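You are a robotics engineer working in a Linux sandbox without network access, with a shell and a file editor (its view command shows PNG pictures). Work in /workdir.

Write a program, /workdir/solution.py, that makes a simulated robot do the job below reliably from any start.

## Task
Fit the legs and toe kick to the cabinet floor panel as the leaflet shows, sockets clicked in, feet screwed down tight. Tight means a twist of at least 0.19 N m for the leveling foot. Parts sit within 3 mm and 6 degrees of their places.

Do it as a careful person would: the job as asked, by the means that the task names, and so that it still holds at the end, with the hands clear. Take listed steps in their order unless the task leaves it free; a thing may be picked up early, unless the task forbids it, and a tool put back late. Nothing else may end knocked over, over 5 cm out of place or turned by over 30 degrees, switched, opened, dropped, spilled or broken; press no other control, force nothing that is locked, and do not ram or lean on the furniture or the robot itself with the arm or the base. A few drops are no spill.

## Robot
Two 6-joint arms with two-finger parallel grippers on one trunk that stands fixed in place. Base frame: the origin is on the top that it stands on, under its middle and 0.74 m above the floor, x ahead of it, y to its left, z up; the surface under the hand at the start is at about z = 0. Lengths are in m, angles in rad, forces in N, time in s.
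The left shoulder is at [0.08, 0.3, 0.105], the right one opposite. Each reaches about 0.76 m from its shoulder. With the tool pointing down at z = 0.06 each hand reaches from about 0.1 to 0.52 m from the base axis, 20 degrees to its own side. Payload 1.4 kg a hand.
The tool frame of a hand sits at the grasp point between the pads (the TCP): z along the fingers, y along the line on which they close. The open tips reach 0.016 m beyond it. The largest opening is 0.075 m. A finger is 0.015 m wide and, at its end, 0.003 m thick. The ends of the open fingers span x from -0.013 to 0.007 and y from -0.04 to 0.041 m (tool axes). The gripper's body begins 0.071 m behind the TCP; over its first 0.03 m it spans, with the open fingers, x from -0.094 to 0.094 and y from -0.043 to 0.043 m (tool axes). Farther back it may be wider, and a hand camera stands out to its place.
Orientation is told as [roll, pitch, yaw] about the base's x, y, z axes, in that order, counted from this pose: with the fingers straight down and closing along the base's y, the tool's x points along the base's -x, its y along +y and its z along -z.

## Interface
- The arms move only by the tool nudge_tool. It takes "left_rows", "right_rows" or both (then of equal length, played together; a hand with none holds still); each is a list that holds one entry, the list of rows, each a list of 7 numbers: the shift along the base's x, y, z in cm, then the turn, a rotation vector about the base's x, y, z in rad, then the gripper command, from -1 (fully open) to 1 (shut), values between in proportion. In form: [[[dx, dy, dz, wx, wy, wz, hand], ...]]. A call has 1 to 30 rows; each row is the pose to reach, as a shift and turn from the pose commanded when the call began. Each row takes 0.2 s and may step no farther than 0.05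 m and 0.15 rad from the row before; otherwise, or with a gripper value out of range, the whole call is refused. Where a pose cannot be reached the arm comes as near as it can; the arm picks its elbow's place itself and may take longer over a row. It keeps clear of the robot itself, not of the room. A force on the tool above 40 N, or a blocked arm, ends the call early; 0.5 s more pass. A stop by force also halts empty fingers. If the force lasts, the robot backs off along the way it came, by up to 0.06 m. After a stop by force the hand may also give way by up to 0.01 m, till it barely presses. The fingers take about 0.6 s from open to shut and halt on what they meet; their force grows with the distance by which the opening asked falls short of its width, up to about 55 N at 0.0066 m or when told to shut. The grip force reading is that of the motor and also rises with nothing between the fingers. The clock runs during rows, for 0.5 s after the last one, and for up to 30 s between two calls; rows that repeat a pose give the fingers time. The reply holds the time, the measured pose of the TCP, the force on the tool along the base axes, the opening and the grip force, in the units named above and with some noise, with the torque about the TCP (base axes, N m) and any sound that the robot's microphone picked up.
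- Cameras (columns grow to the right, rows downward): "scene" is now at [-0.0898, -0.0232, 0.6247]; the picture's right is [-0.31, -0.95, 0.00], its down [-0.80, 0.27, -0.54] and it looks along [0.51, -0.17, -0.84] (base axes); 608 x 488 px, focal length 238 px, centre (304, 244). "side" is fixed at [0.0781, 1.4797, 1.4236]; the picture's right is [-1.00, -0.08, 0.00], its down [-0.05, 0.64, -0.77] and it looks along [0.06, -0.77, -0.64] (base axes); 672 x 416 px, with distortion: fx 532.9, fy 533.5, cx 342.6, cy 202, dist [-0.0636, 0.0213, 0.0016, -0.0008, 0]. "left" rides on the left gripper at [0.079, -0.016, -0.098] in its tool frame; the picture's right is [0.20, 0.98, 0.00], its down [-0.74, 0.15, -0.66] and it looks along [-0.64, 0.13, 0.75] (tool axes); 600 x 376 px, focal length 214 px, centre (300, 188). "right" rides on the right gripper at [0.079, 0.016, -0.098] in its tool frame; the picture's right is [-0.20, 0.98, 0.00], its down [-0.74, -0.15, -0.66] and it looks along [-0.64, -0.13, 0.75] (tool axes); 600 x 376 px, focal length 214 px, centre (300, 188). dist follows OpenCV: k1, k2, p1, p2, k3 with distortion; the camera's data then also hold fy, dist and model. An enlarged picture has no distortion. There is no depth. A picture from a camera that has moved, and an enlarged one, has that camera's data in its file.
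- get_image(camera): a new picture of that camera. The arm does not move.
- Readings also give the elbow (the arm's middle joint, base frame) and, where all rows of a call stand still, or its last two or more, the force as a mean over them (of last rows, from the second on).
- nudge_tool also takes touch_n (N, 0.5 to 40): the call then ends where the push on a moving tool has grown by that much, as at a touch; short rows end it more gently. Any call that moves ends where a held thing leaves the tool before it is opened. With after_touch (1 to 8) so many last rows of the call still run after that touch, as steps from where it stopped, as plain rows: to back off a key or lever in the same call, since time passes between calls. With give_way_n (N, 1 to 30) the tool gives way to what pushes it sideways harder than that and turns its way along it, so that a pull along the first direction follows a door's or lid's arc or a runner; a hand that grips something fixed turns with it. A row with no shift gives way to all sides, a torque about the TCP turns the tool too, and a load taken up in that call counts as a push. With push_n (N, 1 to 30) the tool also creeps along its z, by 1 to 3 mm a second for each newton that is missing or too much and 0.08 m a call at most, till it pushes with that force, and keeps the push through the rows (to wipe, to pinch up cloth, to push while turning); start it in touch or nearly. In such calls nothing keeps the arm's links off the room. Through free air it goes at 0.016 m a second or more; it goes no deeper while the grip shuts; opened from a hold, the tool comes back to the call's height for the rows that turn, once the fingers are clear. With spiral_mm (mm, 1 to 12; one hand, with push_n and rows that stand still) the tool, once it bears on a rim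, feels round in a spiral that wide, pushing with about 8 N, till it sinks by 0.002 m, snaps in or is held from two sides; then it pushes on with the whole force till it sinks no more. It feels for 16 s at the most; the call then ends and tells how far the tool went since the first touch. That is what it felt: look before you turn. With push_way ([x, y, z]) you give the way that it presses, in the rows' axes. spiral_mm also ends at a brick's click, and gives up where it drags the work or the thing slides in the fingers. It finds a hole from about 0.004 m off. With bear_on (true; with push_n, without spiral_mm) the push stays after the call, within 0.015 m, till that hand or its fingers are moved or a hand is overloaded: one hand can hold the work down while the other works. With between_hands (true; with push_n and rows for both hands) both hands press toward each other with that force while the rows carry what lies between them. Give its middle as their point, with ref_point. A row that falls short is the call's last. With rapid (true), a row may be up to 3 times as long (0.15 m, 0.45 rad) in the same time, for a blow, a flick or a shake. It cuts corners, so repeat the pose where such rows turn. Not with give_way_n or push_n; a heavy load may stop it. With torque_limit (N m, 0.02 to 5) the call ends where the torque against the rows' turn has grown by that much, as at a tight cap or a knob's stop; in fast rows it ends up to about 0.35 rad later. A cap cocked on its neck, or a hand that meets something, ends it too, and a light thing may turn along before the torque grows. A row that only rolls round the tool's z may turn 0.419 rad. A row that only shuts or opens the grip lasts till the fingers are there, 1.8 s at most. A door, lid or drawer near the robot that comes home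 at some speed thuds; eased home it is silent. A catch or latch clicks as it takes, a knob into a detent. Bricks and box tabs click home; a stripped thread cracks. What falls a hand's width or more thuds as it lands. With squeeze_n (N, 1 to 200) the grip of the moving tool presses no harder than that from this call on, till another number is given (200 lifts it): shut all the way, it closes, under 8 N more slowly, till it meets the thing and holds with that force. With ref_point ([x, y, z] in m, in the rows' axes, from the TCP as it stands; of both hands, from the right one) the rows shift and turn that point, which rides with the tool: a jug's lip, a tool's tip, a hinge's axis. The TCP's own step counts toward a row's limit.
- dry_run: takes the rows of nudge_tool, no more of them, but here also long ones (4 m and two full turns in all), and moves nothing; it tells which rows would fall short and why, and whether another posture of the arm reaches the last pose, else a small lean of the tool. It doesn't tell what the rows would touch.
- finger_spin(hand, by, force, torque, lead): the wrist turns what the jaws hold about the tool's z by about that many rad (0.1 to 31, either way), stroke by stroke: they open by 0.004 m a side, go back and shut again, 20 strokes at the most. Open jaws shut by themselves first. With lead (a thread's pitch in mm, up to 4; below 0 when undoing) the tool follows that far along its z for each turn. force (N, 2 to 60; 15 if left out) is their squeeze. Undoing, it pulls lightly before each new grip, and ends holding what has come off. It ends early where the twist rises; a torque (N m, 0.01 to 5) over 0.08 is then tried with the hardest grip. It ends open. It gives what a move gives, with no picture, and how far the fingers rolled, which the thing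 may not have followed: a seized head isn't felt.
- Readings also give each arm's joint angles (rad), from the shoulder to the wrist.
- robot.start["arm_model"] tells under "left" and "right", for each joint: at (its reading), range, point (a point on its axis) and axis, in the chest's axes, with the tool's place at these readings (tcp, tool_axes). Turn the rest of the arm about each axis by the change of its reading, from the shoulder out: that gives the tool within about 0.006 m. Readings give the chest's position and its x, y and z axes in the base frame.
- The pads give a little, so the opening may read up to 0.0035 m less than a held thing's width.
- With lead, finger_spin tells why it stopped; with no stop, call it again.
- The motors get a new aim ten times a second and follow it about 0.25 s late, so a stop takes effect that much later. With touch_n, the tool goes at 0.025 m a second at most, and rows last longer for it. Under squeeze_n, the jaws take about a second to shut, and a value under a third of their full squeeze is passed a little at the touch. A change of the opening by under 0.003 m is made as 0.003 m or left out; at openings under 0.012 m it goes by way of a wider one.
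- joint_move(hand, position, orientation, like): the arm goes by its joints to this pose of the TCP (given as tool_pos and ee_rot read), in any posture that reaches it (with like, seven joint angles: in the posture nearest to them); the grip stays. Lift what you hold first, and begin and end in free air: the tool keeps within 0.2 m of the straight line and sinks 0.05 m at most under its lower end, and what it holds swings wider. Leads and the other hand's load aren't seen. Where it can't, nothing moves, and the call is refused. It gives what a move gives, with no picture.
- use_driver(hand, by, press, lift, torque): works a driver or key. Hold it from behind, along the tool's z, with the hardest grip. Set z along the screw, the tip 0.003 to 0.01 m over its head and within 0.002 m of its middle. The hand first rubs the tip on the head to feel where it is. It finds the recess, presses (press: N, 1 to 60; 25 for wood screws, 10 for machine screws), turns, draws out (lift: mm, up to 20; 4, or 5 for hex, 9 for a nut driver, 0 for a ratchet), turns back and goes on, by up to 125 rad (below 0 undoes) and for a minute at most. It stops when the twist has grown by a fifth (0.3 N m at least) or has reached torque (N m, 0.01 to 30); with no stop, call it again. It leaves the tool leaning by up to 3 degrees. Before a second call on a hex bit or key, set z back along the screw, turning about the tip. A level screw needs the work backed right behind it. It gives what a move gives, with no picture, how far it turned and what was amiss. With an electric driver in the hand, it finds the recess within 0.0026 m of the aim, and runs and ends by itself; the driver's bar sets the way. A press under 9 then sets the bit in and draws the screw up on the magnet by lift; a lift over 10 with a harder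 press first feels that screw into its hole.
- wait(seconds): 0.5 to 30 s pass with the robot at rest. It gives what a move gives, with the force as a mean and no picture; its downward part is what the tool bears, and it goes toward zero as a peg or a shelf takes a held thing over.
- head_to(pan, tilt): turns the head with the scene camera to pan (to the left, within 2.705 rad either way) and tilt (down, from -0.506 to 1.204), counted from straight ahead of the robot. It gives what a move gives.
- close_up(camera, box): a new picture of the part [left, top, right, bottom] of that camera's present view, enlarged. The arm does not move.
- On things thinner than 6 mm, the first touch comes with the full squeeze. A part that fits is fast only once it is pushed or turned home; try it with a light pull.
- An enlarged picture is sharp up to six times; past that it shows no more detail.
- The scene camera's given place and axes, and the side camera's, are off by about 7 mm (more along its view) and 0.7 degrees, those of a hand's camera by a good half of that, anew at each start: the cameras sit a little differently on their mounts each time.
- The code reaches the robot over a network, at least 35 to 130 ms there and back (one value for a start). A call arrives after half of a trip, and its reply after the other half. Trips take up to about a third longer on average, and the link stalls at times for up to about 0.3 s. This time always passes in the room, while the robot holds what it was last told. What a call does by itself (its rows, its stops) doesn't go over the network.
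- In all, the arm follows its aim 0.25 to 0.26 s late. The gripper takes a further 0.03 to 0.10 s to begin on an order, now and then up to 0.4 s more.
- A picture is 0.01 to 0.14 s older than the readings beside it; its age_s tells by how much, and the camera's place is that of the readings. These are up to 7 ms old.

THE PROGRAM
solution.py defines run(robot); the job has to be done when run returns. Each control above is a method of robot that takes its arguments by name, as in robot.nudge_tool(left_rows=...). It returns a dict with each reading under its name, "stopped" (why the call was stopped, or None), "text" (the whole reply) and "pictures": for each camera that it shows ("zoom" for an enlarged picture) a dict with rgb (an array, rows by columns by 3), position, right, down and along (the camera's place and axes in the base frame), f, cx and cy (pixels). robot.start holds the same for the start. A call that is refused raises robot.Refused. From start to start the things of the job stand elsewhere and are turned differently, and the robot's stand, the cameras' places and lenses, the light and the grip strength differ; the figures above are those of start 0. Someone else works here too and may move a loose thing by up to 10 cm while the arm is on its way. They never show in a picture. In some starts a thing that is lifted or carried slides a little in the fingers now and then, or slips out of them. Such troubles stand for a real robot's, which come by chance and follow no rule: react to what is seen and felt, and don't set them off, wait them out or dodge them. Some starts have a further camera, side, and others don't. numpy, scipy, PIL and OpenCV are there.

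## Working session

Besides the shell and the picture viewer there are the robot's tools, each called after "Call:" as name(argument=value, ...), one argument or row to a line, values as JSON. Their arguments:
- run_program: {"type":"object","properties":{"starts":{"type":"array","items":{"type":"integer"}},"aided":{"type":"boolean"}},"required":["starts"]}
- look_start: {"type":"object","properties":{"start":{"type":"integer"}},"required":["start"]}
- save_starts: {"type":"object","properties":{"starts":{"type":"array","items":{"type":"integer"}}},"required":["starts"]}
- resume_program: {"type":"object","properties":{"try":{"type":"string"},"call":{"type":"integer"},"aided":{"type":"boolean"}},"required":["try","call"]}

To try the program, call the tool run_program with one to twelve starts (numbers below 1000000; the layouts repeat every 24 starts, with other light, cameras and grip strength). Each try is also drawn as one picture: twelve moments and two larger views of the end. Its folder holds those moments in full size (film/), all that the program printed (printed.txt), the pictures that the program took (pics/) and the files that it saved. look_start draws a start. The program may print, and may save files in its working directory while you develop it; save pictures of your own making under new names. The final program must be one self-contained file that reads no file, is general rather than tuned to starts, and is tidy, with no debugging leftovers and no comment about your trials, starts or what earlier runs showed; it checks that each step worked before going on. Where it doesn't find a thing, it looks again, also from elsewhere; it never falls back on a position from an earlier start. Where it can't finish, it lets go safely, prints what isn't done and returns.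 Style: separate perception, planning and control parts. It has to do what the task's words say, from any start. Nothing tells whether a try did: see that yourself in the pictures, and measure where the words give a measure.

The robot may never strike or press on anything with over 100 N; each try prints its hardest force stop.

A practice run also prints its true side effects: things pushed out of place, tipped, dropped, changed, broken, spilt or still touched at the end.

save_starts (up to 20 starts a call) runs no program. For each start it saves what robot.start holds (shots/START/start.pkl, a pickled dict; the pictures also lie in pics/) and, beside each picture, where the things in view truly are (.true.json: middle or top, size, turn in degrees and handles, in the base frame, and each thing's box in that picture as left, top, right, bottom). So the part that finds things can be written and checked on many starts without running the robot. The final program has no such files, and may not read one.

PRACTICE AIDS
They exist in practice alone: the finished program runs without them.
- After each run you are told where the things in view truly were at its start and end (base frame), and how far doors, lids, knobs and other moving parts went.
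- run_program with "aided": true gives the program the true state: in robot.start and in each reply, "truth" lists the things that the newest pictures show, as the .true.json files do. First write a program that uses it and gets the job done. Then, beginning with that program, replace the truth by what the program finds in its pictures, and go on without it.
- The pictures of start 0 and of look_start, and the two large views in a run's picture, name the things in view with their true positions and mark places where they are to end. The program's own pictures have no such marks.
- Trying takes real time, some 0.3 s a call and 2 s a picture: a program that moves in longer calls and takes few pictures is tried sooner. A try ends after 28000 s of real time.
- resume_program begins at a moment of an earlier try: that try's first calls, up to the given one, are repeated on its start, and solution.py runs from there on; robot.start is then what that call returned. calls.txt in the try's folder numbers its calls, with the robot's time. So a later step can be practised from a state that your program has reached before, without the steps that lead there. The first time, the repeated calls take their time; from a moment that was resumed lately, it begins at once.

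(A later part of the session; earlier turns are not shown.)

View /workdir/pics/m0.png

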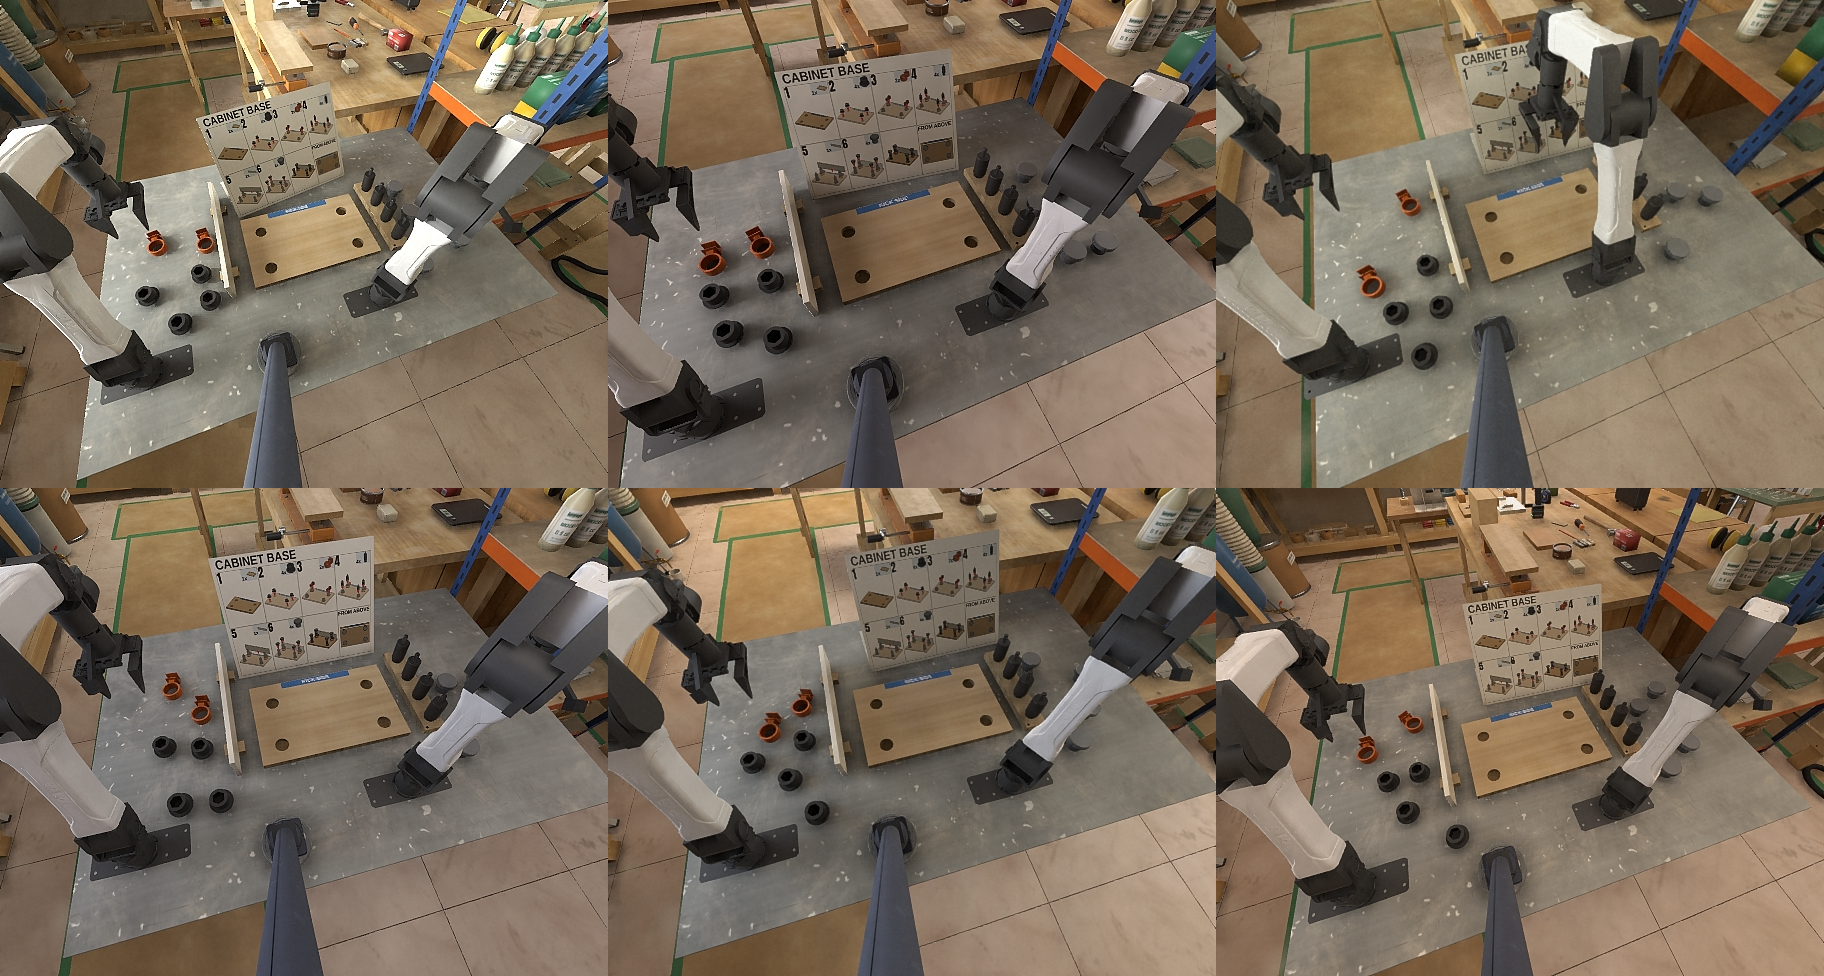

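View /workdir/pics/m1.png

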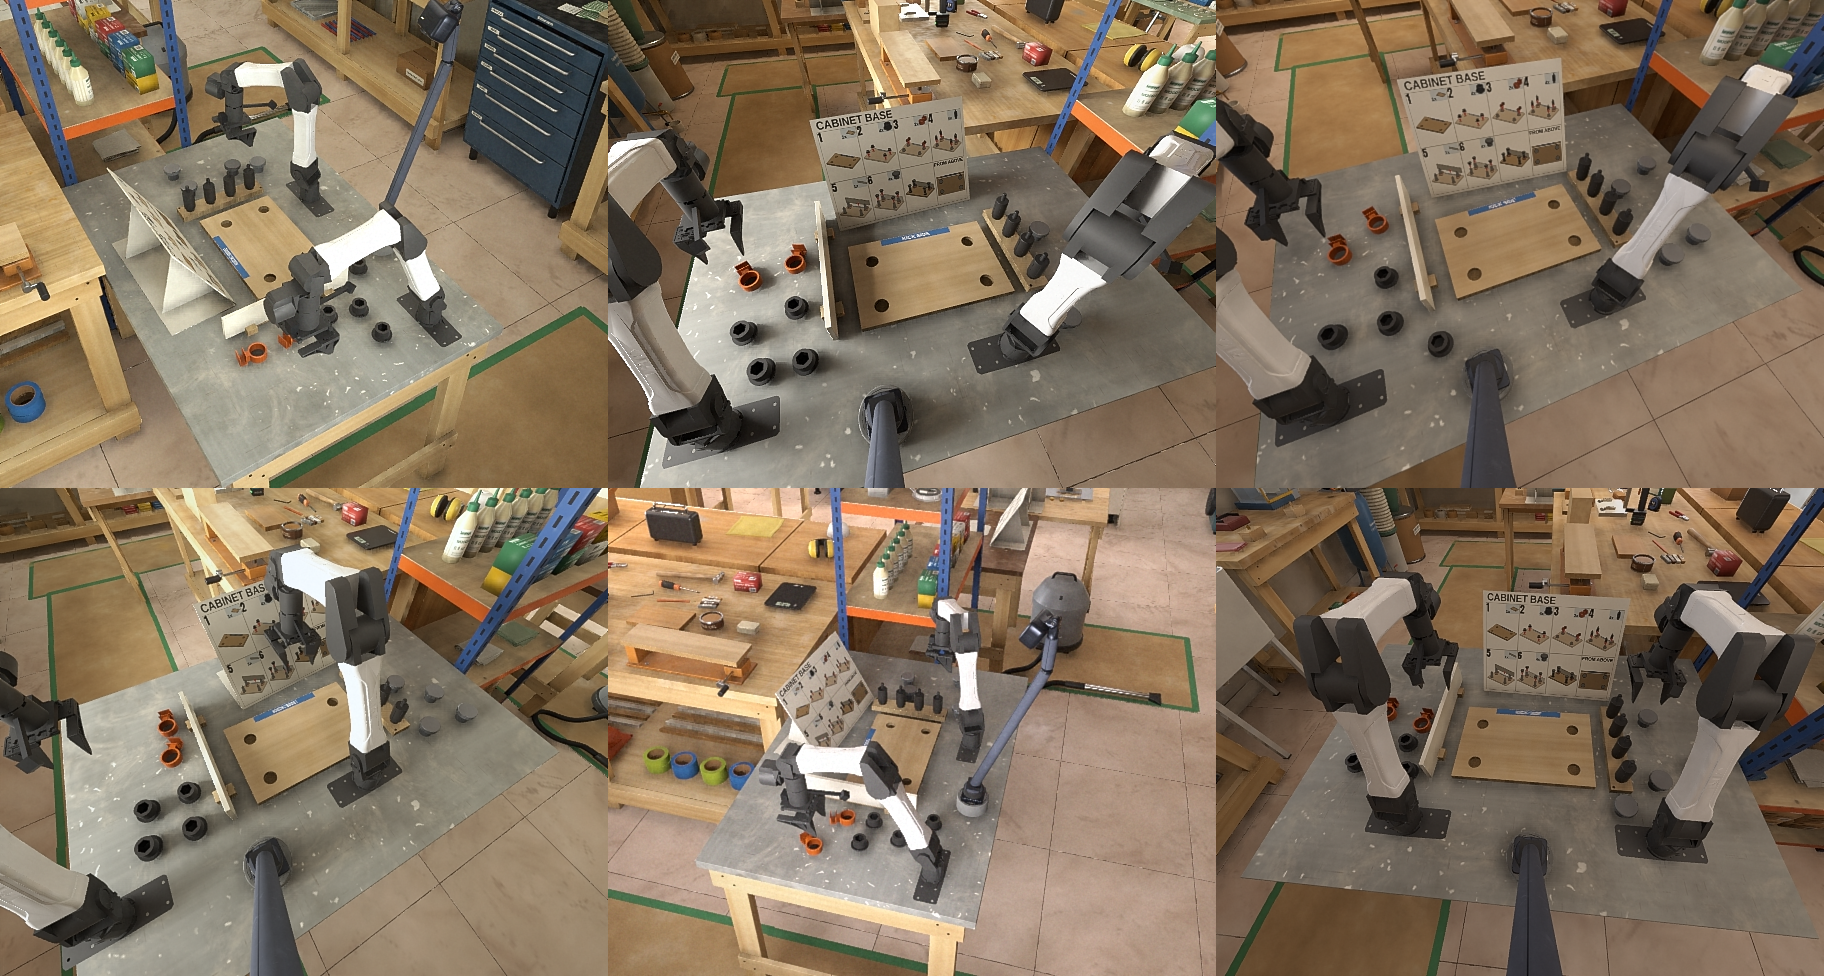

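```bash
cd /workdir; cat > tab.py <<'E'
import pickle, json, glob, numpy as np
for s in range(24):
    d=pickle.load(open(f'shots/{s}/start.pkl','rb'))
    p=d['pictures']['scene']
    print(s,'scene',p['position'],p['along'],p['f'],'dist' in p,'head',d.get('head pan, tilt'),'f hand',d['pictures']['left']['f'],d['pictures']['right']['f'], d['pictures']['left']['rgb'].shape, 'dist' in d['pictures']['left'], 'side' in d['pictures'])
    print('   L',d['left_tool_pos'],'R',d['right_tool_pos'], d['chest position'], d['arm_model']['left']['point'][0],d['arm_model']['right']['point'][0])
    th={}
    for f in glob.glob(f'shots/{s}/pics/*.true.json'):
        for t in json.load(open(f))['things']:
            th[(t['name'],tuple(t['centre']))]=t
    for n in sorted(set(k[0] for k in th)):
        if n in('screw box',): continue
        print('     ',n,[(k[1][0],k[1][1],k[1][2],int(th[k]['yaw'])) for k in sorted(th) if k[0]==n])
E
python3 tab.py
```

```text
0 scene [-0.0898 -0.0232  0.6247] [ 0.5108 -0.1691 -0.8429] 237.5 False head [-0.319, 1.002] f hand 213.9 213.9 (376, 600, 3) False True
   L [0.4008, 0.2941, 0.1123] R [0.1587, -0.5376, 0.1193] [-0.0, -0.0, 0.1049] [0.06, 0.3, -0.0409] [0.06, -0.3, -0.0409]
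      kick board clip [(0.378, 0.135, 0.015, -83), (0.415, 0.277, 0.015, -80)]
      leg post [(0.21, -0.425, 0.057, -90), (0.28, -0.425, 0.057, -90), (0.35, -0.425, 0.057, -90), (0.42, -0.425, 0.057, -90)]
      leg socket [(0.146, 0.218, 0.019, -83), (0.184, 0.14, 0.019, -96), (0.248, 0.296, 0.019, -22), (0.268, 0.155, 0.019, -68)]
      leveling foot [(0.099, -0.442, 0.02, -119), (0.138, -0.596, 0.02, -50), (0.275, -0.509, 0.02, -80), (0.387, -0.517, 0.02, -59)]
      toe kick board [(0.365, 0.08, 0.042, 0)]
1 scene [-0.0907 -0.0273  0.6254] [ 0.5072 -0.2002 -0.8382] 305.6 False head [-0.375, 0.995] f hand 213.9 213.9 (376, 600, 3) False False
   L [0.3983, 0.2943, 0.1254] R [0.1588, -0.5383, 0.1203] [-0.0, -0.0001, 0.1051] [0.06, 0.3, -0.0409] [0.06, -0.3, -0.0409]
      kick board clip [(0.392, 0.279, 0.015, -89), (0.399, 0.171, 0.015, -74)]
      leg post [(0.21, -0.425, 0.057, -90), (0.28, -0.425, 0.057, -90), (0.35, -0.425, 0.057, -90), (0.42, -0.425, 0.057, -90)]
      leg socket [(0.149, 0.159, 0.019, -90), (0.195, 0.249, 0.019, -96), (0.285, 0.158, 0.019, -79), (0.289, 0.273, 0.019, -31)]
      leveling foot [(0.109, -0.594, 0.02, -56), (0.113, -0.508, 0.02, -76), (0.264, -0.51, 0.02, -72), (0.378, -0.549, 0.02, -77)]
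      toe kick board [(0.365, 0.08, 0.042, 0)]
2 scene [-0.0964 -0.0229  0.6185] [ 0.4349 -0.1564 -0.8868] 265.7 False head [-0.346, 1.091] f hand 213.9 213.9 (376, 600, 3) False False
   L [0.3989, 0.2954, 0.1161] R [0.3987, -0.2953, 0.1207] [0.0, 0.0002, 0.105] [0.06, 0.3, -0.0409] [0.06, -0.3, -0.0409]
      cabinet base leaflet [(0.557, -0.327, 0.133, -92)]
      kick board clip [(0.231, 0.242, 0.015, -77), (0.434, 0.118, 0.015, -74)]
      leg post [(0.16, -0.475, 0.057, -90), (0.23, -0.475, 0.057, -90), (0.3, -0.475, 0.057, -90), (0.37, -0.475, 0.057, -90)]
      leg socket [(0.022, 0.151, 0.019, -116), (0.113, 0.096, 0.019, -97), (0.134, 0.194, 0.019, -41), (0.225, 0.104, 0.019, -74)]
      leveling foot [(0.045, -0.485, 0.02, -121), (0.152, -0.672, 0.02, -84), (0.195, -0.59, 0.02, -73), (0.363, -0.554, 0.02, -78)]
      toe kick board [(0.315, 0.03, 0.042, 0)]
3 scene [-0.0912 -0.0179  0.6218] [ 0.4877 -0.127  -0.8637] 271.9 False head [-0.255, 1.042] f hand 213.9 213.9 (376, 600, 3) False True
   L [0.3974, 0.2951, 0.124] R [0.1629, -0.5424, 0.1282] [0.0, 0.0002, 0.105] [0.06, 0.3, -0.0409] [0.06, -0.3, -0.0409]
      kick board clip [(0.383, 0.155, 0.015, -98), (0.486, 0.231, 0.015, -94)]
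      leg post [(0.21, -0.425, 0.057, -90), (0.28, -0.425, 0.057, -90), (0.35, -0.425, 0.057, -90), (0.42, -0.425, 0.057, -90)]
      leg socket [(0.122, 0.125, 0.019, -91), (0.135, 0.214, 0.019, -70), (0.263, 0.159, 0.019, -62), (0.291, 0.249, 0.019, -32)]
      leveling foot [(0.106, -0.465, 0.02, -71), (0.192, -0.537, 0.02, -100), (0.29, -0.605, 0.02, -83), (0.298, -0.516, 0.02, -79)]
      toe kick board [(0.365, 0.08, 0.042, 0)]
4 scene [-0.0916 -0.019   0.6217] [ 0.484  -0.1349 -0.8646] 269.8 False head [-0.272, 1.044] f hand 213.9 213.9 (376, 600, 3) False True
   L [0.3957, 0.2947, 0.1143] R [0.1895, -0.6268, 0.1172] [0.0001, -0.0001, 0.1049] [0.06, 0.3, -0.0409] [0.06, -0.3, -0.0409]
      kick board clip [(0.358, 0.249, 0.015, -103), (0.416, 0.161, 0.015, -111)]
      leg post [(0.21, -0.425, 0.057, -90), (0.28, -0.425, 0.057, -90), (0.35, -0.425, 0.057, -90), (0.42, -0.425, 0.057, -90)]
      leg socket [(0.102, 0.151, 0.019, -109), (0.196, 0.205, 0.019, -66), (0.264, 0.291, 0.019, -72), (0.292, 0.165, 0.019, -68)]
      leveling foot [(0.104, -0.498, 0.02, -105), (0.182, -0.575, 0.02, -96), (0.294, -0.634, 0.02, -103), (0.379, -0.508, 0.02, -69)]
      toe kick board [(0.365, 0.08, 0.042, 0)]
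5 scene [-0.0861 -0.0238  0.6289] [ 0.5558 -0.1788 -0.8119] 257.9 False head [-0.311, 0.948] f hand 213.9 213.9 (376, 600, 3) False False
   L [0.3978, 0.2946, 0.1162] R [0.1897, -0.6256, 0.1127] [-0.0, -0.0002, 0.1052] [0.06, 0.3, -0.0409] [0.06, -0.3, -0.0409]
      kick board clip [(0.413, 0.293, 0.015, -86), (0.478, 0.166, 0.015, -56)]
      leg post [(0.21, -0.425, 0.057, -90), (0.28, -0.425, 0.057, -90), (0.35, -0.425, 0.057, -90), (0.42, -0.425, 0.057, -90)]
      leg socket [(0.101, 0.083, 0.019, -59), (0.192, 0.189, 0.019, -78), (0.29, 0.234, 0.019, -75), (0.293, 0.154, 0.019, -87)]
      leveling foot [(0.103, -0.48, 0.02, -83), (0.152, -0.577, 0.02, -52), (0.31, -0.519, 0.02, -88), (0.36, -0.615, 0.02, -52)]
      toe kick board [(0.365, 0.08, 0.042, 0)]
6 scene [0.9484 1.1273 1.3675] [-0.3837 -0.6326 -0.6728] 670.4 False head None f hand 213.9 213.9 (376, 600, 3) False True
   L [0.3966, 0.2951, 0.125] R [0.158, -0.5357, 0.1193] [0.0001, -0.0001, 0.105] [0.06, 0.3, -0.0409] [0.06, -0.3, -0.0409]
      kick board clip [(0.402, 0.17, 0.015, -79), (0.522, 0.169, 0.015, -97)]
      leg post [(0.21, -0.425, 0.057, -90), (0.28, -0.425, 0.057, -90), (0.35, -0.425, 0.057, -90), (0.42, -0.425, 0.057, -90)]
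      leg socket [(0.119, 0.058, 0.019, -67), (0.206, 0.288, 0.019, -91), (0.208, 0.187, 0.019, -92), (0.292, 0.165, 0.019, -68)]
      leveling foot [(0.131, -0.515, 0.02, -74), (0.21, -0.545, 0.02, -84), (0.382, -0.514, 0.02, -79), (0.392, -0.628, 0.02, -45)]
      toe kick board [(0.365, 0.08, 0.042, 0)]
7 scene [-0.0829 -0.0203  0.6314] [ 0.5902 -0.1555 -0.7922] 284.1 False head [-0.258, 0.915] f hand 213.9 213.9 (376, 600, 3) False True
   L [0.3992, 0.2942, 0.108] R [0.1615, -0.5425, 0.1294] [-0.0, -0.0, 0.105] [0.06, 0.3, -0.0409] [0.06, -0.3, -0.0409]
      kick board clip [(0.392, 0.277, 0.015, -66), (0.417, 0.158, 0.015, -105)]
      leg post [(0.21, -0.425, 0.057, -90), (0.28, -0.425, 0.057, -90), (0.35, -0.425, 0.057, -90), (0.42, -0.425, 0.057, -90)]
      leg socket [(0.142, 0.145, 0.019, -81), (0.146, 0.232, 0.019, -89), (0.24, 0.274, 0.019, -34), (0.271, 0.161, 0.019, -96)]
      leveling foot [(0.084, -0.439, 0.02, -98), (0.158, -0.538, 0.02, -62), (0.254, -0.642, 0.02, -35), (0.334, -0.511, 0.02, -86)]
      toe kick board [(0.365, 0.08, 0.042, 0)]
8 scene [-0.0921 -0.0258  0.6234] [ 0.4887 -0.1859 -0.8524] 278.4 False head [-0.363, 1.021] f hand 213.9 213.9 (376, 600, 3) False True
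   L [0.3998, 0.2949, 0.1139] R [0.1894, -0.6286, 0.1176] [-0.0, -0.0, 0.105] [0.06, 0.3, -0.0409] [0.06, -0.3, -0.0409]
      kick board clip [(0.414, 0.269, 0.015, -85), (0.477, 0.172, 0.015, -71)]
      leg post [(0.21, -0.425, 0.057, -90), (0.28, -0.425, 0.057, -90), (0.35, -0.425, 0.057, -90), (0.42, -0.425, 0.057, -90)]
      leg socket [(0.096, 0.077, 0.019, -124), (0.177, 0.17, 0.019, -74), (0.191, 0.287, 0.019, -68), (0.292, 0.165, 0.019, -68)]
      leveling foot [(0.098, -0.506, 0.02, -97), (0.125, -0.611, 0.02, -70), (0.335, -0.507, 0.02, -70), (0.392, -0.634, 0.02, -50)]
      toe kick board [(0.365, 0.08, 0.042, 0)]
9 scene [-0.0948 -0.0354  0.625 ] [ 0.4756 -0.2579 -0.841 ] 256.4 False head [-0.497, 0.998] f hand 213.9 213.9 (376, 600, 3) False True
   L [0.3972, 0.2949, 0.1153] R [0.3984, -0.2947, 0.1208] [-0.0, -0.0001, 0.1049] [0.06, 0.3, -0.0409] [0.06, -0.3, -0.0409]
      cabinet base leaflet [(0.537, -0.306, 0.133, -84)]
      kick board clip [(0.371, 0.113, 0.015, -117), (0.473, 0.103, 0.015, -97)]
      leg post [(0.16, -0.475, 0.057, -90), (0.23, -0.475, 0.057, -90), (0.3, -0.475, 0.057, -90), (0.37, -0.475, 0.057, -90)]
      leg socket [(0.149, 0.117, 0.019, -98), (0.157, 0.215, 0.019, -96), (0.237, 0.104, 0.019, -71), (0.242, 0.202, 0.019, -57)]
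      leveling foot [(0.076, -0.668, 0.02, -103), (0.093, -0.539, 0.02, -75), (0.177, -0.64, 0.02, -53), (0.266, -0.563, 0.02, -69)]
      toe kick board [(0.315, 0.03, 0.042, 0)]
10 scene [-0.1642  1.5093  1.5262] [ 0.1961 -0.7423 -0.6407] 670.4 False head None f hand 213.9 213.9 (376, 600, 3) False True
   L [0.3992, 0.2943, 0.115] R [0.1892, -0.6273, 0.1163] [0.0001, -0.0, 0.105] [0.06, 0.3, -0.0409] [0.06, -0.3, -0.0409]
      kick board clip [(0.376, 0.167, 0.015, -72), (0.431, 0.29, 0.015, -126)]
      leg post [(0.21, -0.425, 0.057, -90), (0.28, -0.425, 0.057, -90), (0.35, -0.425, 0.057, -90), (0.42, -0.425, 0.057, -90)]
      leg socket [(0.099, 0.122, 0.019, -60), (0.183, 0.211, 0.019, -87), (0.276, 0.161, 0.019, -78), (0.292, 0.255, 0.019, -39)]
      leveling foot [(0.132, -0.45, 0.02, -68), (0.169, -0.639, 0.02, -65), (0.339, -0.512, 0.02, -87), (0.367, -0.596, 0.02, -44)]
      toe kick board [(0.352, 0.081, 0.042, 0)]
11 scene [-0.0847  0.0068  0.6266] [ 0.557   0.0506 -0.8289] 250.4 False head [0.091, 0.977] f hand 213.9 213.9 (376, 600, 3) False True
   L [0.3953, 0.2946, 0.1342] R [0.399, -0.2944, 0.1237] [-0.0, 0.0001, 0.105] [0.06, 0.3, -0.0409] [0.06, -0.3, -0.0409]
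      cabinet floor panel [(0.3, 0.03, 0.009, -90)]
      kick board clip [(0.356, 0.35, 0.015, -95), (0.39, 0.475, 0.015, -87)]
      leg post [(0.21, -0.225, 0.057, -90), (0.28, -0.225, 0.057, -90), (0.35, -0.225, 0.057, -90), (0.42, -0.225, 0.057, -90)]
      leg socket [(0.183, 0.339, 0.019, -100), (0.196, 0.488, 0.019, -44), (0.27, 0.369, 0.019, -83), (0.294, 0.469, 0.019, -59)]
      leveling foot [(0.13, -0.222, 0.02, -91), (0.206, -0.321, 0.02, -100), (0.257, -0.436, 0.02, -94), (0.412, -0.33, 0.02, -113)]
      toe kick board [(0.365, 0.28, 0.042, 0)]
12 scene [-0.0872 -0.0235  0.6275] [ 0.5421 -0.1747 -0.822 ] 294.0 False head [-0.312, 0.965] f hand 213.9 213.9 (376, 600, 3) False False
   L [0.3991, 0.2947, 0.1246] R [0.1903, -0.6281, 0.1029] [0.0001, -0.0, 0.105] [0.06, 0.3, -0.0409] [0.06, -0.3, -0.0409]
      kick board clip [(0.431, 0.172, 0.015, -79), (0.443, 0.277, 0.015, -79)]
      leg post [(0.21, -0.425, 0.057, -90), (0.28, -0.425, 0.057, -90), (0.35, -0.425, 0.057, -90), (0.42, -0.425, 0.057, -90)]
      leg socket [(0.12, 0.057, 0.019, -62), (0.137, 0.198, 0.019, -45), (0.277, 0.166, 0.019, -79), (0.298, 0.267, 0.019, -32)]
      leveling foot [(0.18, -0.631, 0.02, -122), (0.224, -0.508, 0.02, -76), (0.342, -0.517, 0.02, -83)]
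      toe kick board [(0.365, 0.08, 0.042, 0)]
13 scene [-0.0987 -0.0263  0.6178] [ 0.4154 -0.1783 -0.892 ] 269.1 False head [-0.405, 1.101] f hand 213.9 213.9 (376, 600, 3) False False
   L [0.3971, 0.2939, 0.1156] R [0.3988, -0.2947, 0.1205] [-0.0, -0.0, 0.1051] [0.06, 0.3, -0.0409] [0.06, -0.3, -0.0409]
      cabinet base leaflet [(0.56, -0.306, 0.133, -94)]
      kick board clip [(0.309, 0.221, 0.015, -114), (0.455, 0.108, 0.015, -90)]
      leg post [(0.16, -0.475, 0.057, -90), (0.23, -0.475, 0.057, -90), (0.3, -0.475, 0.057, -90), (0.37, -0.475, 0.057, -90)]
      leg socket [(0.032, 0.125, 0.019, -95), (0.135, 0.103, 0.019, -75), (0.137, 0.193, 0.019, -55), (0.253, 0.101, 0.019, -86)]
      leveling foot [(0.063, -0.488, 0.02, -101), (0.126, -0.616, 0.02, -91), (0.29, -0.666, 0.02, -72), (0.294, -0.568, 0.02, -92)]
      toe kick board [(0.315, 0.03, 0.042, 0)]
14 scene [0.8399 1.1931 1.3263] [-0.3419 -0.6641 -0.6649] 670.4 False head None f hand 213.9 213.9 (376, 600, 3) False True
   L [0.3977, 0.2944, 0.1159] R [0.1878, -0.629, 0.118] [0.0, -0.0, 0.105] [0.06, 0.3, -0.0409] [0.06, -0.3, -0.0409]
      kick board clip [(0.422, 0.165, 0.015, -64), (0.453, 0.268, 0.015, -117)]
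      leg post [(0.21, -0.425, 0.057, -90), (0.28, -0.425, 0.057, -90), (0.35, -0.425, 0.057, -90), (0.42, -0.425, 0.057, -90)]
      leg socket [(0.116, 0.038, 0.019, -128), (0.175, 0.164, 0.019, -82), (0.294, 0.154, 0.019, -79), (0.302, 0.283, 0.019, -74)]
      leveling foot [(0.197, -0.497, 0.02, -94), (0.206, -0.611, 0.02, -104), (0.31, -0.568, 0.02, -78), (0.4, -0.548, 0.02, -96)]
      toe kick board [(0.365, 0.08, 0.042, 0)]
15 scene [-0.0948 -0.0231  0.62  ] [ 0.4535 -0.1606 -0.8767] 279.1 False head [-0.34, 1.068] f hand 213.9 213.9 (376, 600, 3) False True
   L [0.3985, 0.295, 0.1155] R [0.1885, -0.6308, 0.1176] [0.0, -0.0001, 0.1051] [0.06, 0.3, -0.0409] [0.06, -0.3, -0.0409]
      kick board clip [(0.462, 0.178, 0.015, -89), (0.475, 0.248, 0.015, -92)]
      leg post [(0.21, -0.425, 0.057, -90), (0.28, -0.425, 0.057, -90), (0.35, -0.425, 0.057, -90), (0.42, -0.425, 0.057, -90)]
      leg socket [(0.156, 0.151, 0.019, -108), (0.193, 0.245, 0.019, -103), (0.276, 0.163, 0.019, -68), (0.281, 0.275, 0.019, -92)]
      leveling foot [(0.112, -0.494, 0.02, -96), (0.155, -0.598, 0.02, -43), (0.253, -0.517, 0.02, -92), (0.374, -0.569, 0.02, -76)]
      toe kick board [(0.365, 0.08, 0.042, 0)]
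16 scene [-0.0965 -0.0274  0.62  ] [ 0.4418 -0.1903 -0.8767] 254.6 False head [-0.407, 1.068] f hand 213.9 213.9 (376, 600, 3) False False
   L [0.3983, 0.2945, 0.1115] R [0.3999, -0.2948, 0.1325] [-0.0, -0.0001, 0.1049] [0.06, 0.3, -0.0409] [0.06, -0.3, -0.0409]
      cabinet base leaflet [(0.554, -0.342, 0.133, -86)]
      kick board clip [(0.305, 0.253, 0.015, -99), (0.363, 0.116, 0.015, -63)]
      leg post [(0.16, -0.475, 0.057, -90), (0.23, -0.475, 0.057, -90), (0.3, -0.475, 0.057, -90), (0.37, -0.475, 0.057, -90)]
      leg socket [(0.037, 0.129, 0.019, -78), (0.141, 0.096, 0.019, -102), (0.196, 0.195, 0.019, -36), (0.226, 0.106, 0.019, -69)]
      leveling foot [(0.027, -0.514, 0.02, -108), (0.139, -0.574, 0.02, -91), (0.276, -0.562, 0.02, -80), (0.335, -0.666, 0.02, -59)]
      toe kick board [(0.315, 0.03, 0.042, 0)]
17 scene [-0.0963 -0.0171  0.6171] [ 0.4285 -0.1147 -0.8962] 303.6 False head [-0.262, 1.112] f hand 213.9 213.9 (376, 600, 3) False True
   L [0.3967, 0.2949, 0.1153] R [0.189, -0.6289, 0.1178] [-0.0001, -0.0001, 0.1049] [0.06, 0.3, -0.0409] [0.06, -0.3, -0.0409]
      kick board clip [(0.392, 0.267, 0.015, -59), (0.395, 0.156, 0.015, -97)]
      leg post [(0.21, -0.425, 0.057, -90), (0.28, -0.425, 0.057, -90), (0.35, -0.425, 0.057, -90), (0.42, -0.425, 0.057, -90)]
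      leg socket [(0.103, 0.127, 0.019, -85), (0.159, 0.225, 0.019, -58), (0.263, 0.275, 0.019, -44), (0.293, 0.163, 0.019, -74)]
      leveling foot [(0.092, -0.483, 0.02, -65), (0.205, -0.631, 0.02, -114), (0.3, -0.506, 0.02, -72), (0.334, -0.632, 0.02, -37)]
      toe kick board [(0.358, 0.081, 0.042, 0)]
18 scene [-0.097  -0.0255  0.6189] [ 0.4333 -0.1754 -0.884 ] 242.6 False head [-0.384, 1.084] f hand 213.9 213.9 (376, 600, 3) False False
   L [0.398, 0.2944, 0.1157] R [0.3985, -0.295, 0.121] [0.0, 0.0001, 0.1048] [0.06, 0.3, -0.0409] [0.06, -0.3, -0.0409]
      cabinet base leaflet [(0.551, -0.255, 0.133, -95)]
      kick board clip [(0.358, 0.113, 0.015, -115), (0.411, 0.21, 0.015, -103)]
      leg post [(0.16, -0.475, 0.057, -90), (0.23, -0.475, 0.057, -90), (0.3, -0.475, 0.057, -90), (0.37, -0.475, 0.057, -90)]
      leg socket [(0.053, 0.12, 0.019, -115), (0.147, 0.112, 0.019, -76), (0.243, 0.192, 0.019, -82), (0.248, 0.111, 0.019, -66)]
      leveling foot [(0.103, -0.56, 0.02, -127), (0.147, -0.65, 0.02, -85), (0.221, -0.677, 0.02, -84), (0.344, -0.592, 0.02, -68)]
      toe kick board [(0.315, 0.03, 0.042, 0)]
19 scene [-0.0918 -0.0237  0.623 ] [ 0.4892 -0.1702 -0.8554] 298.8 False head [-0.335, 1.026] f hand 213.9 213.9 (376, 600, 3) False False
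   L [0.3977, 0.2954, 0.1091] R [0.1893, -0.6297, 0.1205] [0.0001, -0.0, 0.1051] [0.06, 0.3, -0.0409] [0.06, -0.3, -0.0409]
      kick board clip [(0.383, 0.165, 0.015, -85), (0.512, 0.181, 0.015, -62)]
      leg post [(0.21, -0.425, 0.057, -90), (0.28, -0.425, 0.057, -90), (0.35, -0.425, 0.057, -90), (0.42, -0.425, 0.057, -90)]
      leg socket [(0.113, 0.142, 0.019, -79), (0.159, 0.227, 0.019, -53), (0.256, 0.298, 0.019, -45), (0.292, 0.165, 0.019, -68)]
      leveling foot [(0.129, -0.51, 0.02, -110), (0.17, -0.633, 0.02, -88), (0.245, -0.632, 0.02, -96), (0.321, -0.508, 0.02, -81)]
      toe kick board [(0.365, 0.08, 0.042, 0)]
20 scene [-0.0988 -0.0281  0.6183] [ 0.4175 -0.1921 -0.8881] 283.2 False head [-0.431, 1.093] f hand 213.9 213.9 (376, 600, 3) False True
   L [0.3986, 0.2952, 0.1157] R [0.3985, -0.2951, 0.1207] [0.0, 0.0, 0.1049] [0.06, 0.3, -0.0409] [0.06, -0.3, -0.0409]
      cabinet base leaflet [(0.57, -0.233, 0.133, -92)]
      kick board clip [(0.37, 0.11, 0.015, -72), (0.4, 0.235, 0.015, -104)]
      leg post [(0.16, -0.475, 0.057, -90), (0.23, -0.475, 0.057, -90), (0.3, -0.475, 0.057, -90), (0.37, -0.475, 0.057, -90)]
      leg socket [(0.032, 0.094, 0.019, -111), (0.147, 0.126, 0.019, -48), (0.15, 0.24, 0.019, -77), (0.236, 0.106, 0.019, -74)]
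      leveling foot [(0.041, -0.634, 0.02, -103), (0.125, -0.563, 0.02, -98), (0.233, -0.651, 0.02, -33), (0.348, -0.583, 0.02, -77)]
      toe kick board [(0.315, 0.03, 0.042, 0)]
21 scene [-0.0905 -0.0252  0.6248] [ 0.5064 -0.1842 -0.8424] 295.2 False head [-0.349, 1.002] f hand 213.9 213.9 (376, 600, 3) False False
   L [0.399, 0.2947, 0.1244] R [0.1596, -0.5424, 0.1263] [0.0001, 0.0001, 0.105] [0.06, 0.3, -0.0409] [0.06, -0.3, -0.0409]
      kick board clip [(0.385, 0.166, 0.015, -123), (0.386, 0.273, 0.015, -110)]
      leg post [(0.21, -0.425, 0.057, -90), (0.28, -0.425, 0.057, -90), (0.35, -0.425, 0.057, -90), (0.42, -0.425, 0.057, -90)]
      leg socket [(0.124, 0.049, 0.019, -74), (0.174, 0.184, 0.019, -100), (0.288, 0.16, 0.019, -79), (0.289, 0.272, 0.019, -29)]
      leveling foot [(0.098, -0.595, 0.02, -83), (0.121, -0.454, 0.02, -79), (0.223, -0.539, 0.02, -43), (0.389, -0.535, 0.02, -53)]
      toe kick board [(0.365, 0.08, 0.042, 0)]
22 scene [-1.2104  1.1302  1.4562] [ 0.63   -0.5416 -0.5566] 670.4 False head None f hand 213.9 213.9 (376, 600, 3) False True
   L [0.3983, 0.2949, 0.1109] R [0.1869, -0.6282, 0.1187] [-0.0001, -0.0, 0.1051] [0.06, 0.3, -0.0409] [0.06, -0.3, -0.0409]
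      kick board clip [(0.402, 0.253, 0.015, -117), (0.443, 0.16, 0.015, -68)]
      leg post [(0.21, -0.425, 0.057, -90), (0.28, -0.425, 0.057, -90), (0.35, -0.425, 0.057, -90), (0.42, -0.425, 0.057, -90)]
      leg socket [(0.099, 0.079, 0.019, -68), (0.158, 0.208, 0.019, -102), (0.264, 0.241, 0.019, -58), (0.294, 0.158, 0.019, -85)]
      leveling foot [(0.141, -0.493, 0.02, -99), (0.188, -0.616, 0.02, -72), (0.292, -0.508, 0.02, -77), (0.389, -0.548, 0.02, -57)]
      toe kick board [(0.365, 0.08, 0.042, 0)]
23 scene [-0.0936 -0.0234  0.6212] [ 0.4675 -0.1654 -0.8684] 228.8 False head [-0.34, 1.052] f hand 213.9 213.9 (376, 600, 3) False False
   L [0.3979, 0.2952, 0.115] R [0.1902, -0.6278, 0.117] [0.0, -0.0, 0.1052] [0.06, 0.3, -0.0409] [0.06, -0.3, -0.0409]
      kick board clip [(0.483, 0.17, 0.015, -86), (0.516, 0.259, 0.015, -86)]
      leg post [(0.21, -0.425, 0.057, -90), (0.28, -0.425, 0.057, -90), (0.35, -0.425, 0.057, -90), (0.42, -0.425, 0.057, -90)]
      leg socket [(0.088, 0.123, 0.019, -64), (0.19, 0.174, 0.019, -99), (0.271, 0.275, 0.019, -89), (0.293, 0.159, 0.019, -74)]
      leveling foot [(0.084, -0.509, 0.02, -65), (0.146, -0.627, 0.02, -45), (0.248, -0.512, 0.02, -76), (0.352, -0.536, 0.02, -41)]
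      toe kick board [(0.365, 0.08, 0.042, 0)]
```

```bash
cd /workdir; cat > solution.py <<'E'
import numpy as np
from PIL import Image
def run(robot):
    def z(cam,box,name):
        r=robot.close_up(camera=cam,box=box)
        p=r['pictures']['zoom']
        print(name,{k:(v if k!='rgb' else v.shape) for k,v in p.items()}, r['text'][:600])
        Image.fromarray(p['rgb']).save(name+'.png')
        return r
    print(robot.start.get('truth'))
    z('scene',[160,40,360,200],'leaf')
    z('scene',[165,55,265,145],'leaf1')
    z('scene',[255,45,355,135],'leaf2')
    z('scene',[185,120,285,200],'leaf3')
    z('scene',[265,110,355,182],'leaf4')
    z('scene',[80,215,190,305],'parts1')
    z('scene',[80,290,190,370],'parts2')
    z('scene',[345,140,465,260],'parts3')
    r=z('scene',[160,160,400,320],'panel')
    print(r.get('truth'))
    print([a for a in dir(robot) if not a.startswith('_')])
E
```

```text
(no output)
```

Call:
run_program(
  starts=[1],
  aided=true,
)

```text
start 1: the program ran to its end; ended at 2 s after 9 calls; force stops 0; side effects: none; picture: runs/003_start1/film.png
truly, at the start (base frame, m): leg post middle [0.21, -0.425, 0.057], turned -90.0 degrees; leg post middle [0.28, -0.425, 0.057], turned -90.0 degrees; leg post middle [0.35, -0.425, 0.057], turned -90.0 degrees; leg post middle [0.42, -0.425, 0.057], turned -90.0 degrees; kick board clip middle [0.399, 0.171, 0.015], turned -74.0 degrees; kick board clip middle [0.392, 0.279, 0.015], turned -89.0 degrees; toe kick board middle [0.365, 0.08, 0.042], turned 0.0 degrees; leg socket middle [0.149, 0.159, 0.019], turned -90.0 degrees; leveling foot middle [0.113, -0.508, 0.02], turned -76.0 degrees; leg socket middle [0.195, 0.249, 0.019], turned -96.0 degrees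; leveling foot middle [0.109, -0.594, 0.02], turned -56.0 degrees; leg socket middle [0.285, 0.158, 0.019], turned -79.0 degrees; leveling foot middle [0.378, -0.549, 0.02], turned -77.0 degrees; leg socket middle [0.289, 0.273, 0.019], turned -31.0 degrees; leveling foot middle [0.264, -0.51, 0.02], turned -72.0 degrees; screw box middle [0.358, -0.891, 0.238], turned -86.0 degrees
truly, at the end (base frame, m): leg post middle [0.21, -0.425, 0.057], turned -90.0 degrees; leg post middle [0.28, -0.425, 0.057], turned -90.0 degrees; leg post middle [0.35, -0.425, 0.057], turned -90.0 degrees; leg post middle [0.42, -0.425, 0.057], turned -90.0 degrees; kick board clip middle [0.399, 0.171, 0.015], turned -74.0 degrees; kick board clip middle [0.392, 0.279, 0.015], turned -89.0 degrees; toe kick board middle [0.365, 0.08, 0.042], turned 0.0 degrees; leg socket middle [0.149, 0.159, 0.019], turned -90.0 degrees; leveling foot middle [0.113, -0.508, 0.02], turned -76.0 degrees; leg socket middle [0.195, 0.249, 0.019], turned -96.0 degrees; leveling foot middle [0.109, -0.594, 0.02], turned -56.0 degrees; leg socket middle [0.285, 0.158, 0.019], turned -79.0 degrees; leveling foot middle [0.378, -0.549, 0.02], turned -77.0 degrees; leg socket middle [0.289, 0.273, 0.019], turned -31.0 degrees; leveling foot middle [0.264, -0.51, 0.02], turned -72.0 degrees; screw box middle [0.358, -0.891, 0.238], turned -86.0 degrees
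 ]), 'down': array([-0.7797,  0.3077, -0.5453]), 'along': array([ 0.5072, -0.2002, -0.8382]), 'f': 774.2, 'cx': 364.8, 'cy': 254.1, 'age_s': 0.055, 'rgb': (488, 608, 3)} 2.53 times; it has an f, cx and cy of its own
[{'name': 'leg post', 'centre': [0.21, -0.425, 0.057], 'size': [0.036, 0.036, 0.106], 'yaw': -90.0, 'tilt': 0, 'foot_top_z': [0.004, 0.11]}, {'name': 'leg post', 'centre': [0.28, -0.425, 0.057], 'size': [0.036, 0.036, 0.106], 'yaw': -90.0, 'tilt': 0, 'foot_top_z': [0.004, 0.11]}, {'name': 'leg post', 'centre': [0.35, -0.425, 0.057], 'size': [0.036, 0.036, 0.106], 'yaw': -90.0, 'tilt': 0, 'foot_top_z': [0.004, 0.11]}, {'name': 'leg post', 'centre': [0.42, -0.425, 0.057], 'size': [0.036, 0.036, 0.106], 'yaw': -90.0, 'tilt': 0, 'foot_top_z': [0.004, 0.11]}, {'name': 'kick board clip', 'centre': [0.399, 0.171, 0.015], 'size': [0.049, 0.076, 0.03], 'yaw': -74.0, 'tilt': 0, 'foot_top_z': [0.0, 0.03]}, {'name': 'kick board clip', 'centre': [0.392, 0.279, 0.015], 'size': [0.049, 0.076, 0.03], 'yaw': -89.0, 'tilt': 0, 'foot_top_z': [0.0, 0.03]}, {'name': 'toe kick board', 'centre': [0.365, 0.08, 0.042], 'size': [0.38, 0.012, 0.076], 'yaw': 0.0, 'tilt': 0, 'foot_top_z': [0.004, 0.08]}, {'name': 'leg socket', 'centre': [0.149, 0.159, 0.019], 'size': [0.054, 0.054, 0.038], 'yaw': -90.0, 'tilt': 0, 'foot_top_z': [0.0, 0.038]}, {'name': 'leveling foot', 'centre': [0.113, -0.508, 0.02], 'size': [0.054, 0.054, 0.04], 'yaw': -76.0, 'tilt': 0, 'foot_top_z': [0.0, 0.04]}, {'name': 'leg socket', 'centre': [0.195, 0.249, 0.019], 'size': [0.054, 0.054, 0.038], 'yaw': -96.0, 'tilt': 0, 'foot_top_z': [0.0, 0.038]}, {'name': 'leveling foot', 'centre': [0.109, -0.594, 0.02], 'size': [0.054, 0.054, 0.04], 'yaw': -56.0, 'tilt': 0, 'foot_top_z': [0.0, 0.04]}, {'name': 'leg socket', 'centre':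 [0.285, 0.158, 0.019], 'size': [0.054, 0.054, 0.038], 'yaw': -79.0, 'tilt': 0, 'foot_top_z': [0.0, 0.038]}, {'name': 'leveling foot', 'centre': [0.378, -0.549, 0.02], 'size': [0.054, 0.054, 0.04], 'yaw': -77.0, 'tilt': 0, 'foot_top_z': [0.0, 0.04]}, {'name': 'leg socket', 'centre': [0.289, 0.273, 0.019], 'size': [0.054, 0.054, 0.038], 'yaw': -31.0, 'tilt': 0, 'foot_top_z': [0.0, 0.038]}, {'name': 'leveling foot', 'centre': [0.264, -0.51, 0.02], 'size': [0.054, 0.054, 0.04], 'yaw': -72.0, 'tilt': 0, 'foot_top_z': [0.0, 0.04]}, {'name': 'screw box', 'centre': [0.358, -0.891, 0.238], 'size': [0.105, 0.07, 0.06], 'yaw': -86.0, 'tilt': 0, 'foot_top_z': [0.208, 0.268]}]
['Refused', 'start']
```

Call:
look_start(
  start=11,
)

```text
t: 0.0
left_tool_pos: [0.3953, 0.2946, 0.1342]
left_ee_rot: [-0.011, 0.016, 0.002]
left_contact_force: [0.2, -0.1, 0.6]
left_ft_torque: [-0.01, -0.01, 0.01]
left_width: 0.075
left_gripper_force: 0.0
left_joint angles: [0.009, 0.442, 0.0, 1.25, 1.466, 1.56, 0.01]
left_elbow: [0.193, 0.299, 0.344]
right_tool_pos: [0.399, -0.2944, 0.1237]
right_ee_rot: [0.01, 0.003, -0.003]
right_contact_force: [0.0, 1.2, 1.0]
right_ft_torque: [-0.01, -0.01, -0.04]
right_width: 0.075
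right_gripper_force: 0.0
right_joint angles: [0.01, 0.44, 0.0, 1.292, 1.414, 1.56, 0.012]
right_elbow: [0.1931, -0.299, 0.3438]
chest position: [-0.0, 0.0001, 0.105]
chest axes: [[1.0, 0.0, 0.0], [0.0, 1.0, 0.0], [0.0, 0.0, 1.0]]
head pan, tilt: [0.091, 0.977]
pictures: runs/004_start11/pics/000_scene.png, runs/004_start11/pics/000_right.png, runs/004_start11/pics/000_left.png, runs/004_start11/pics/000_side.png
```

```bash
cd /workdir; ls runs/003_start1 runs/003_start1/*/; head -c 1500 runs/003_start1/printed.txt | tail -c 200; cat runs/003_start1/calls.txt
cat > mont.py <<'E'
import sys
from PIL import Image
out=sys.argv[1]; cols=int(sys.argv[2]); fs=sys.argv[3:]
ims=[Image.open(f).convert('RGB') for f in fs]
w=max(i.size[0] for i in ims); h=max(i.size[1] for i in ims)
rows=(len(ims)+cols-1)//cols
W=Image.new('RGB',(w*cols,h*rows))
for j,i in enumerate(ims): W.paste(i,((j%cols)*w,(j//cols)*h))
W.save(out)
E
cd runs/003_start1; python3 ../../mont.py ../../pics/a.png 2 $(find . -name 'leaf[1-4].png' | sort);  python3 ../../mont.py ../../pics/b.png 2 $(find . -name 'pa*.png' | sort)
```

```text
runs/003_start1:
calls.txt
film
film.png
leaf.png
leaf1.png
leaf2.png
leaf3.png
leaf4.png
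panel.png
parts1.png
parts2.png
parts3.png
pics
printed.txt
solution.py

runs/003_start1/film/:
00_0s.png
01_0s.png
02_0s.png
03_0s.png
04_0s.png
05_0s.png
06_2s.png
07_2s.png
08_2s.png
09_2s.png
10_2s.png
11_2s.png

runs/003_start1/pics/:
000_left.json
000_left.png
000_right.json
000_right.png
000_scene.json
000_scene.png
001_zoom.json
001_zoom.png
002_zoom.json
002_zoom.png
003_zoom.json
003_zoom.png
004_zoom.json
004_zoom.png
005_zoom.json
005_zoom.png
006_zoom.json
006_zoom.png
007_zoom.json
007_zoom.png
008_zoom.json
008_zoom.png
009_zoom.json
009_zoom.png
ntre': [0.195, 0.249, 0.019], 'size': [0.054, 0.054, 0.038], 'yaw': -96.0, 'tilt': 0, 'foot_top_z': [0.0, 0.038]}, {'name': 'leveling foot', 'centre': [0.109, -0.594, 0.02], 'size': [0.054, 0.054, 0.01 0.1 s close_up
2 0.3 s close_up
3 0.5 s close_up
4 0.8 s close_up
5 1.0 s close_up
6 1.2 s close_up
7 1.5 s close_up
8 1.7 s close_up
9 1.9 s close_up
```

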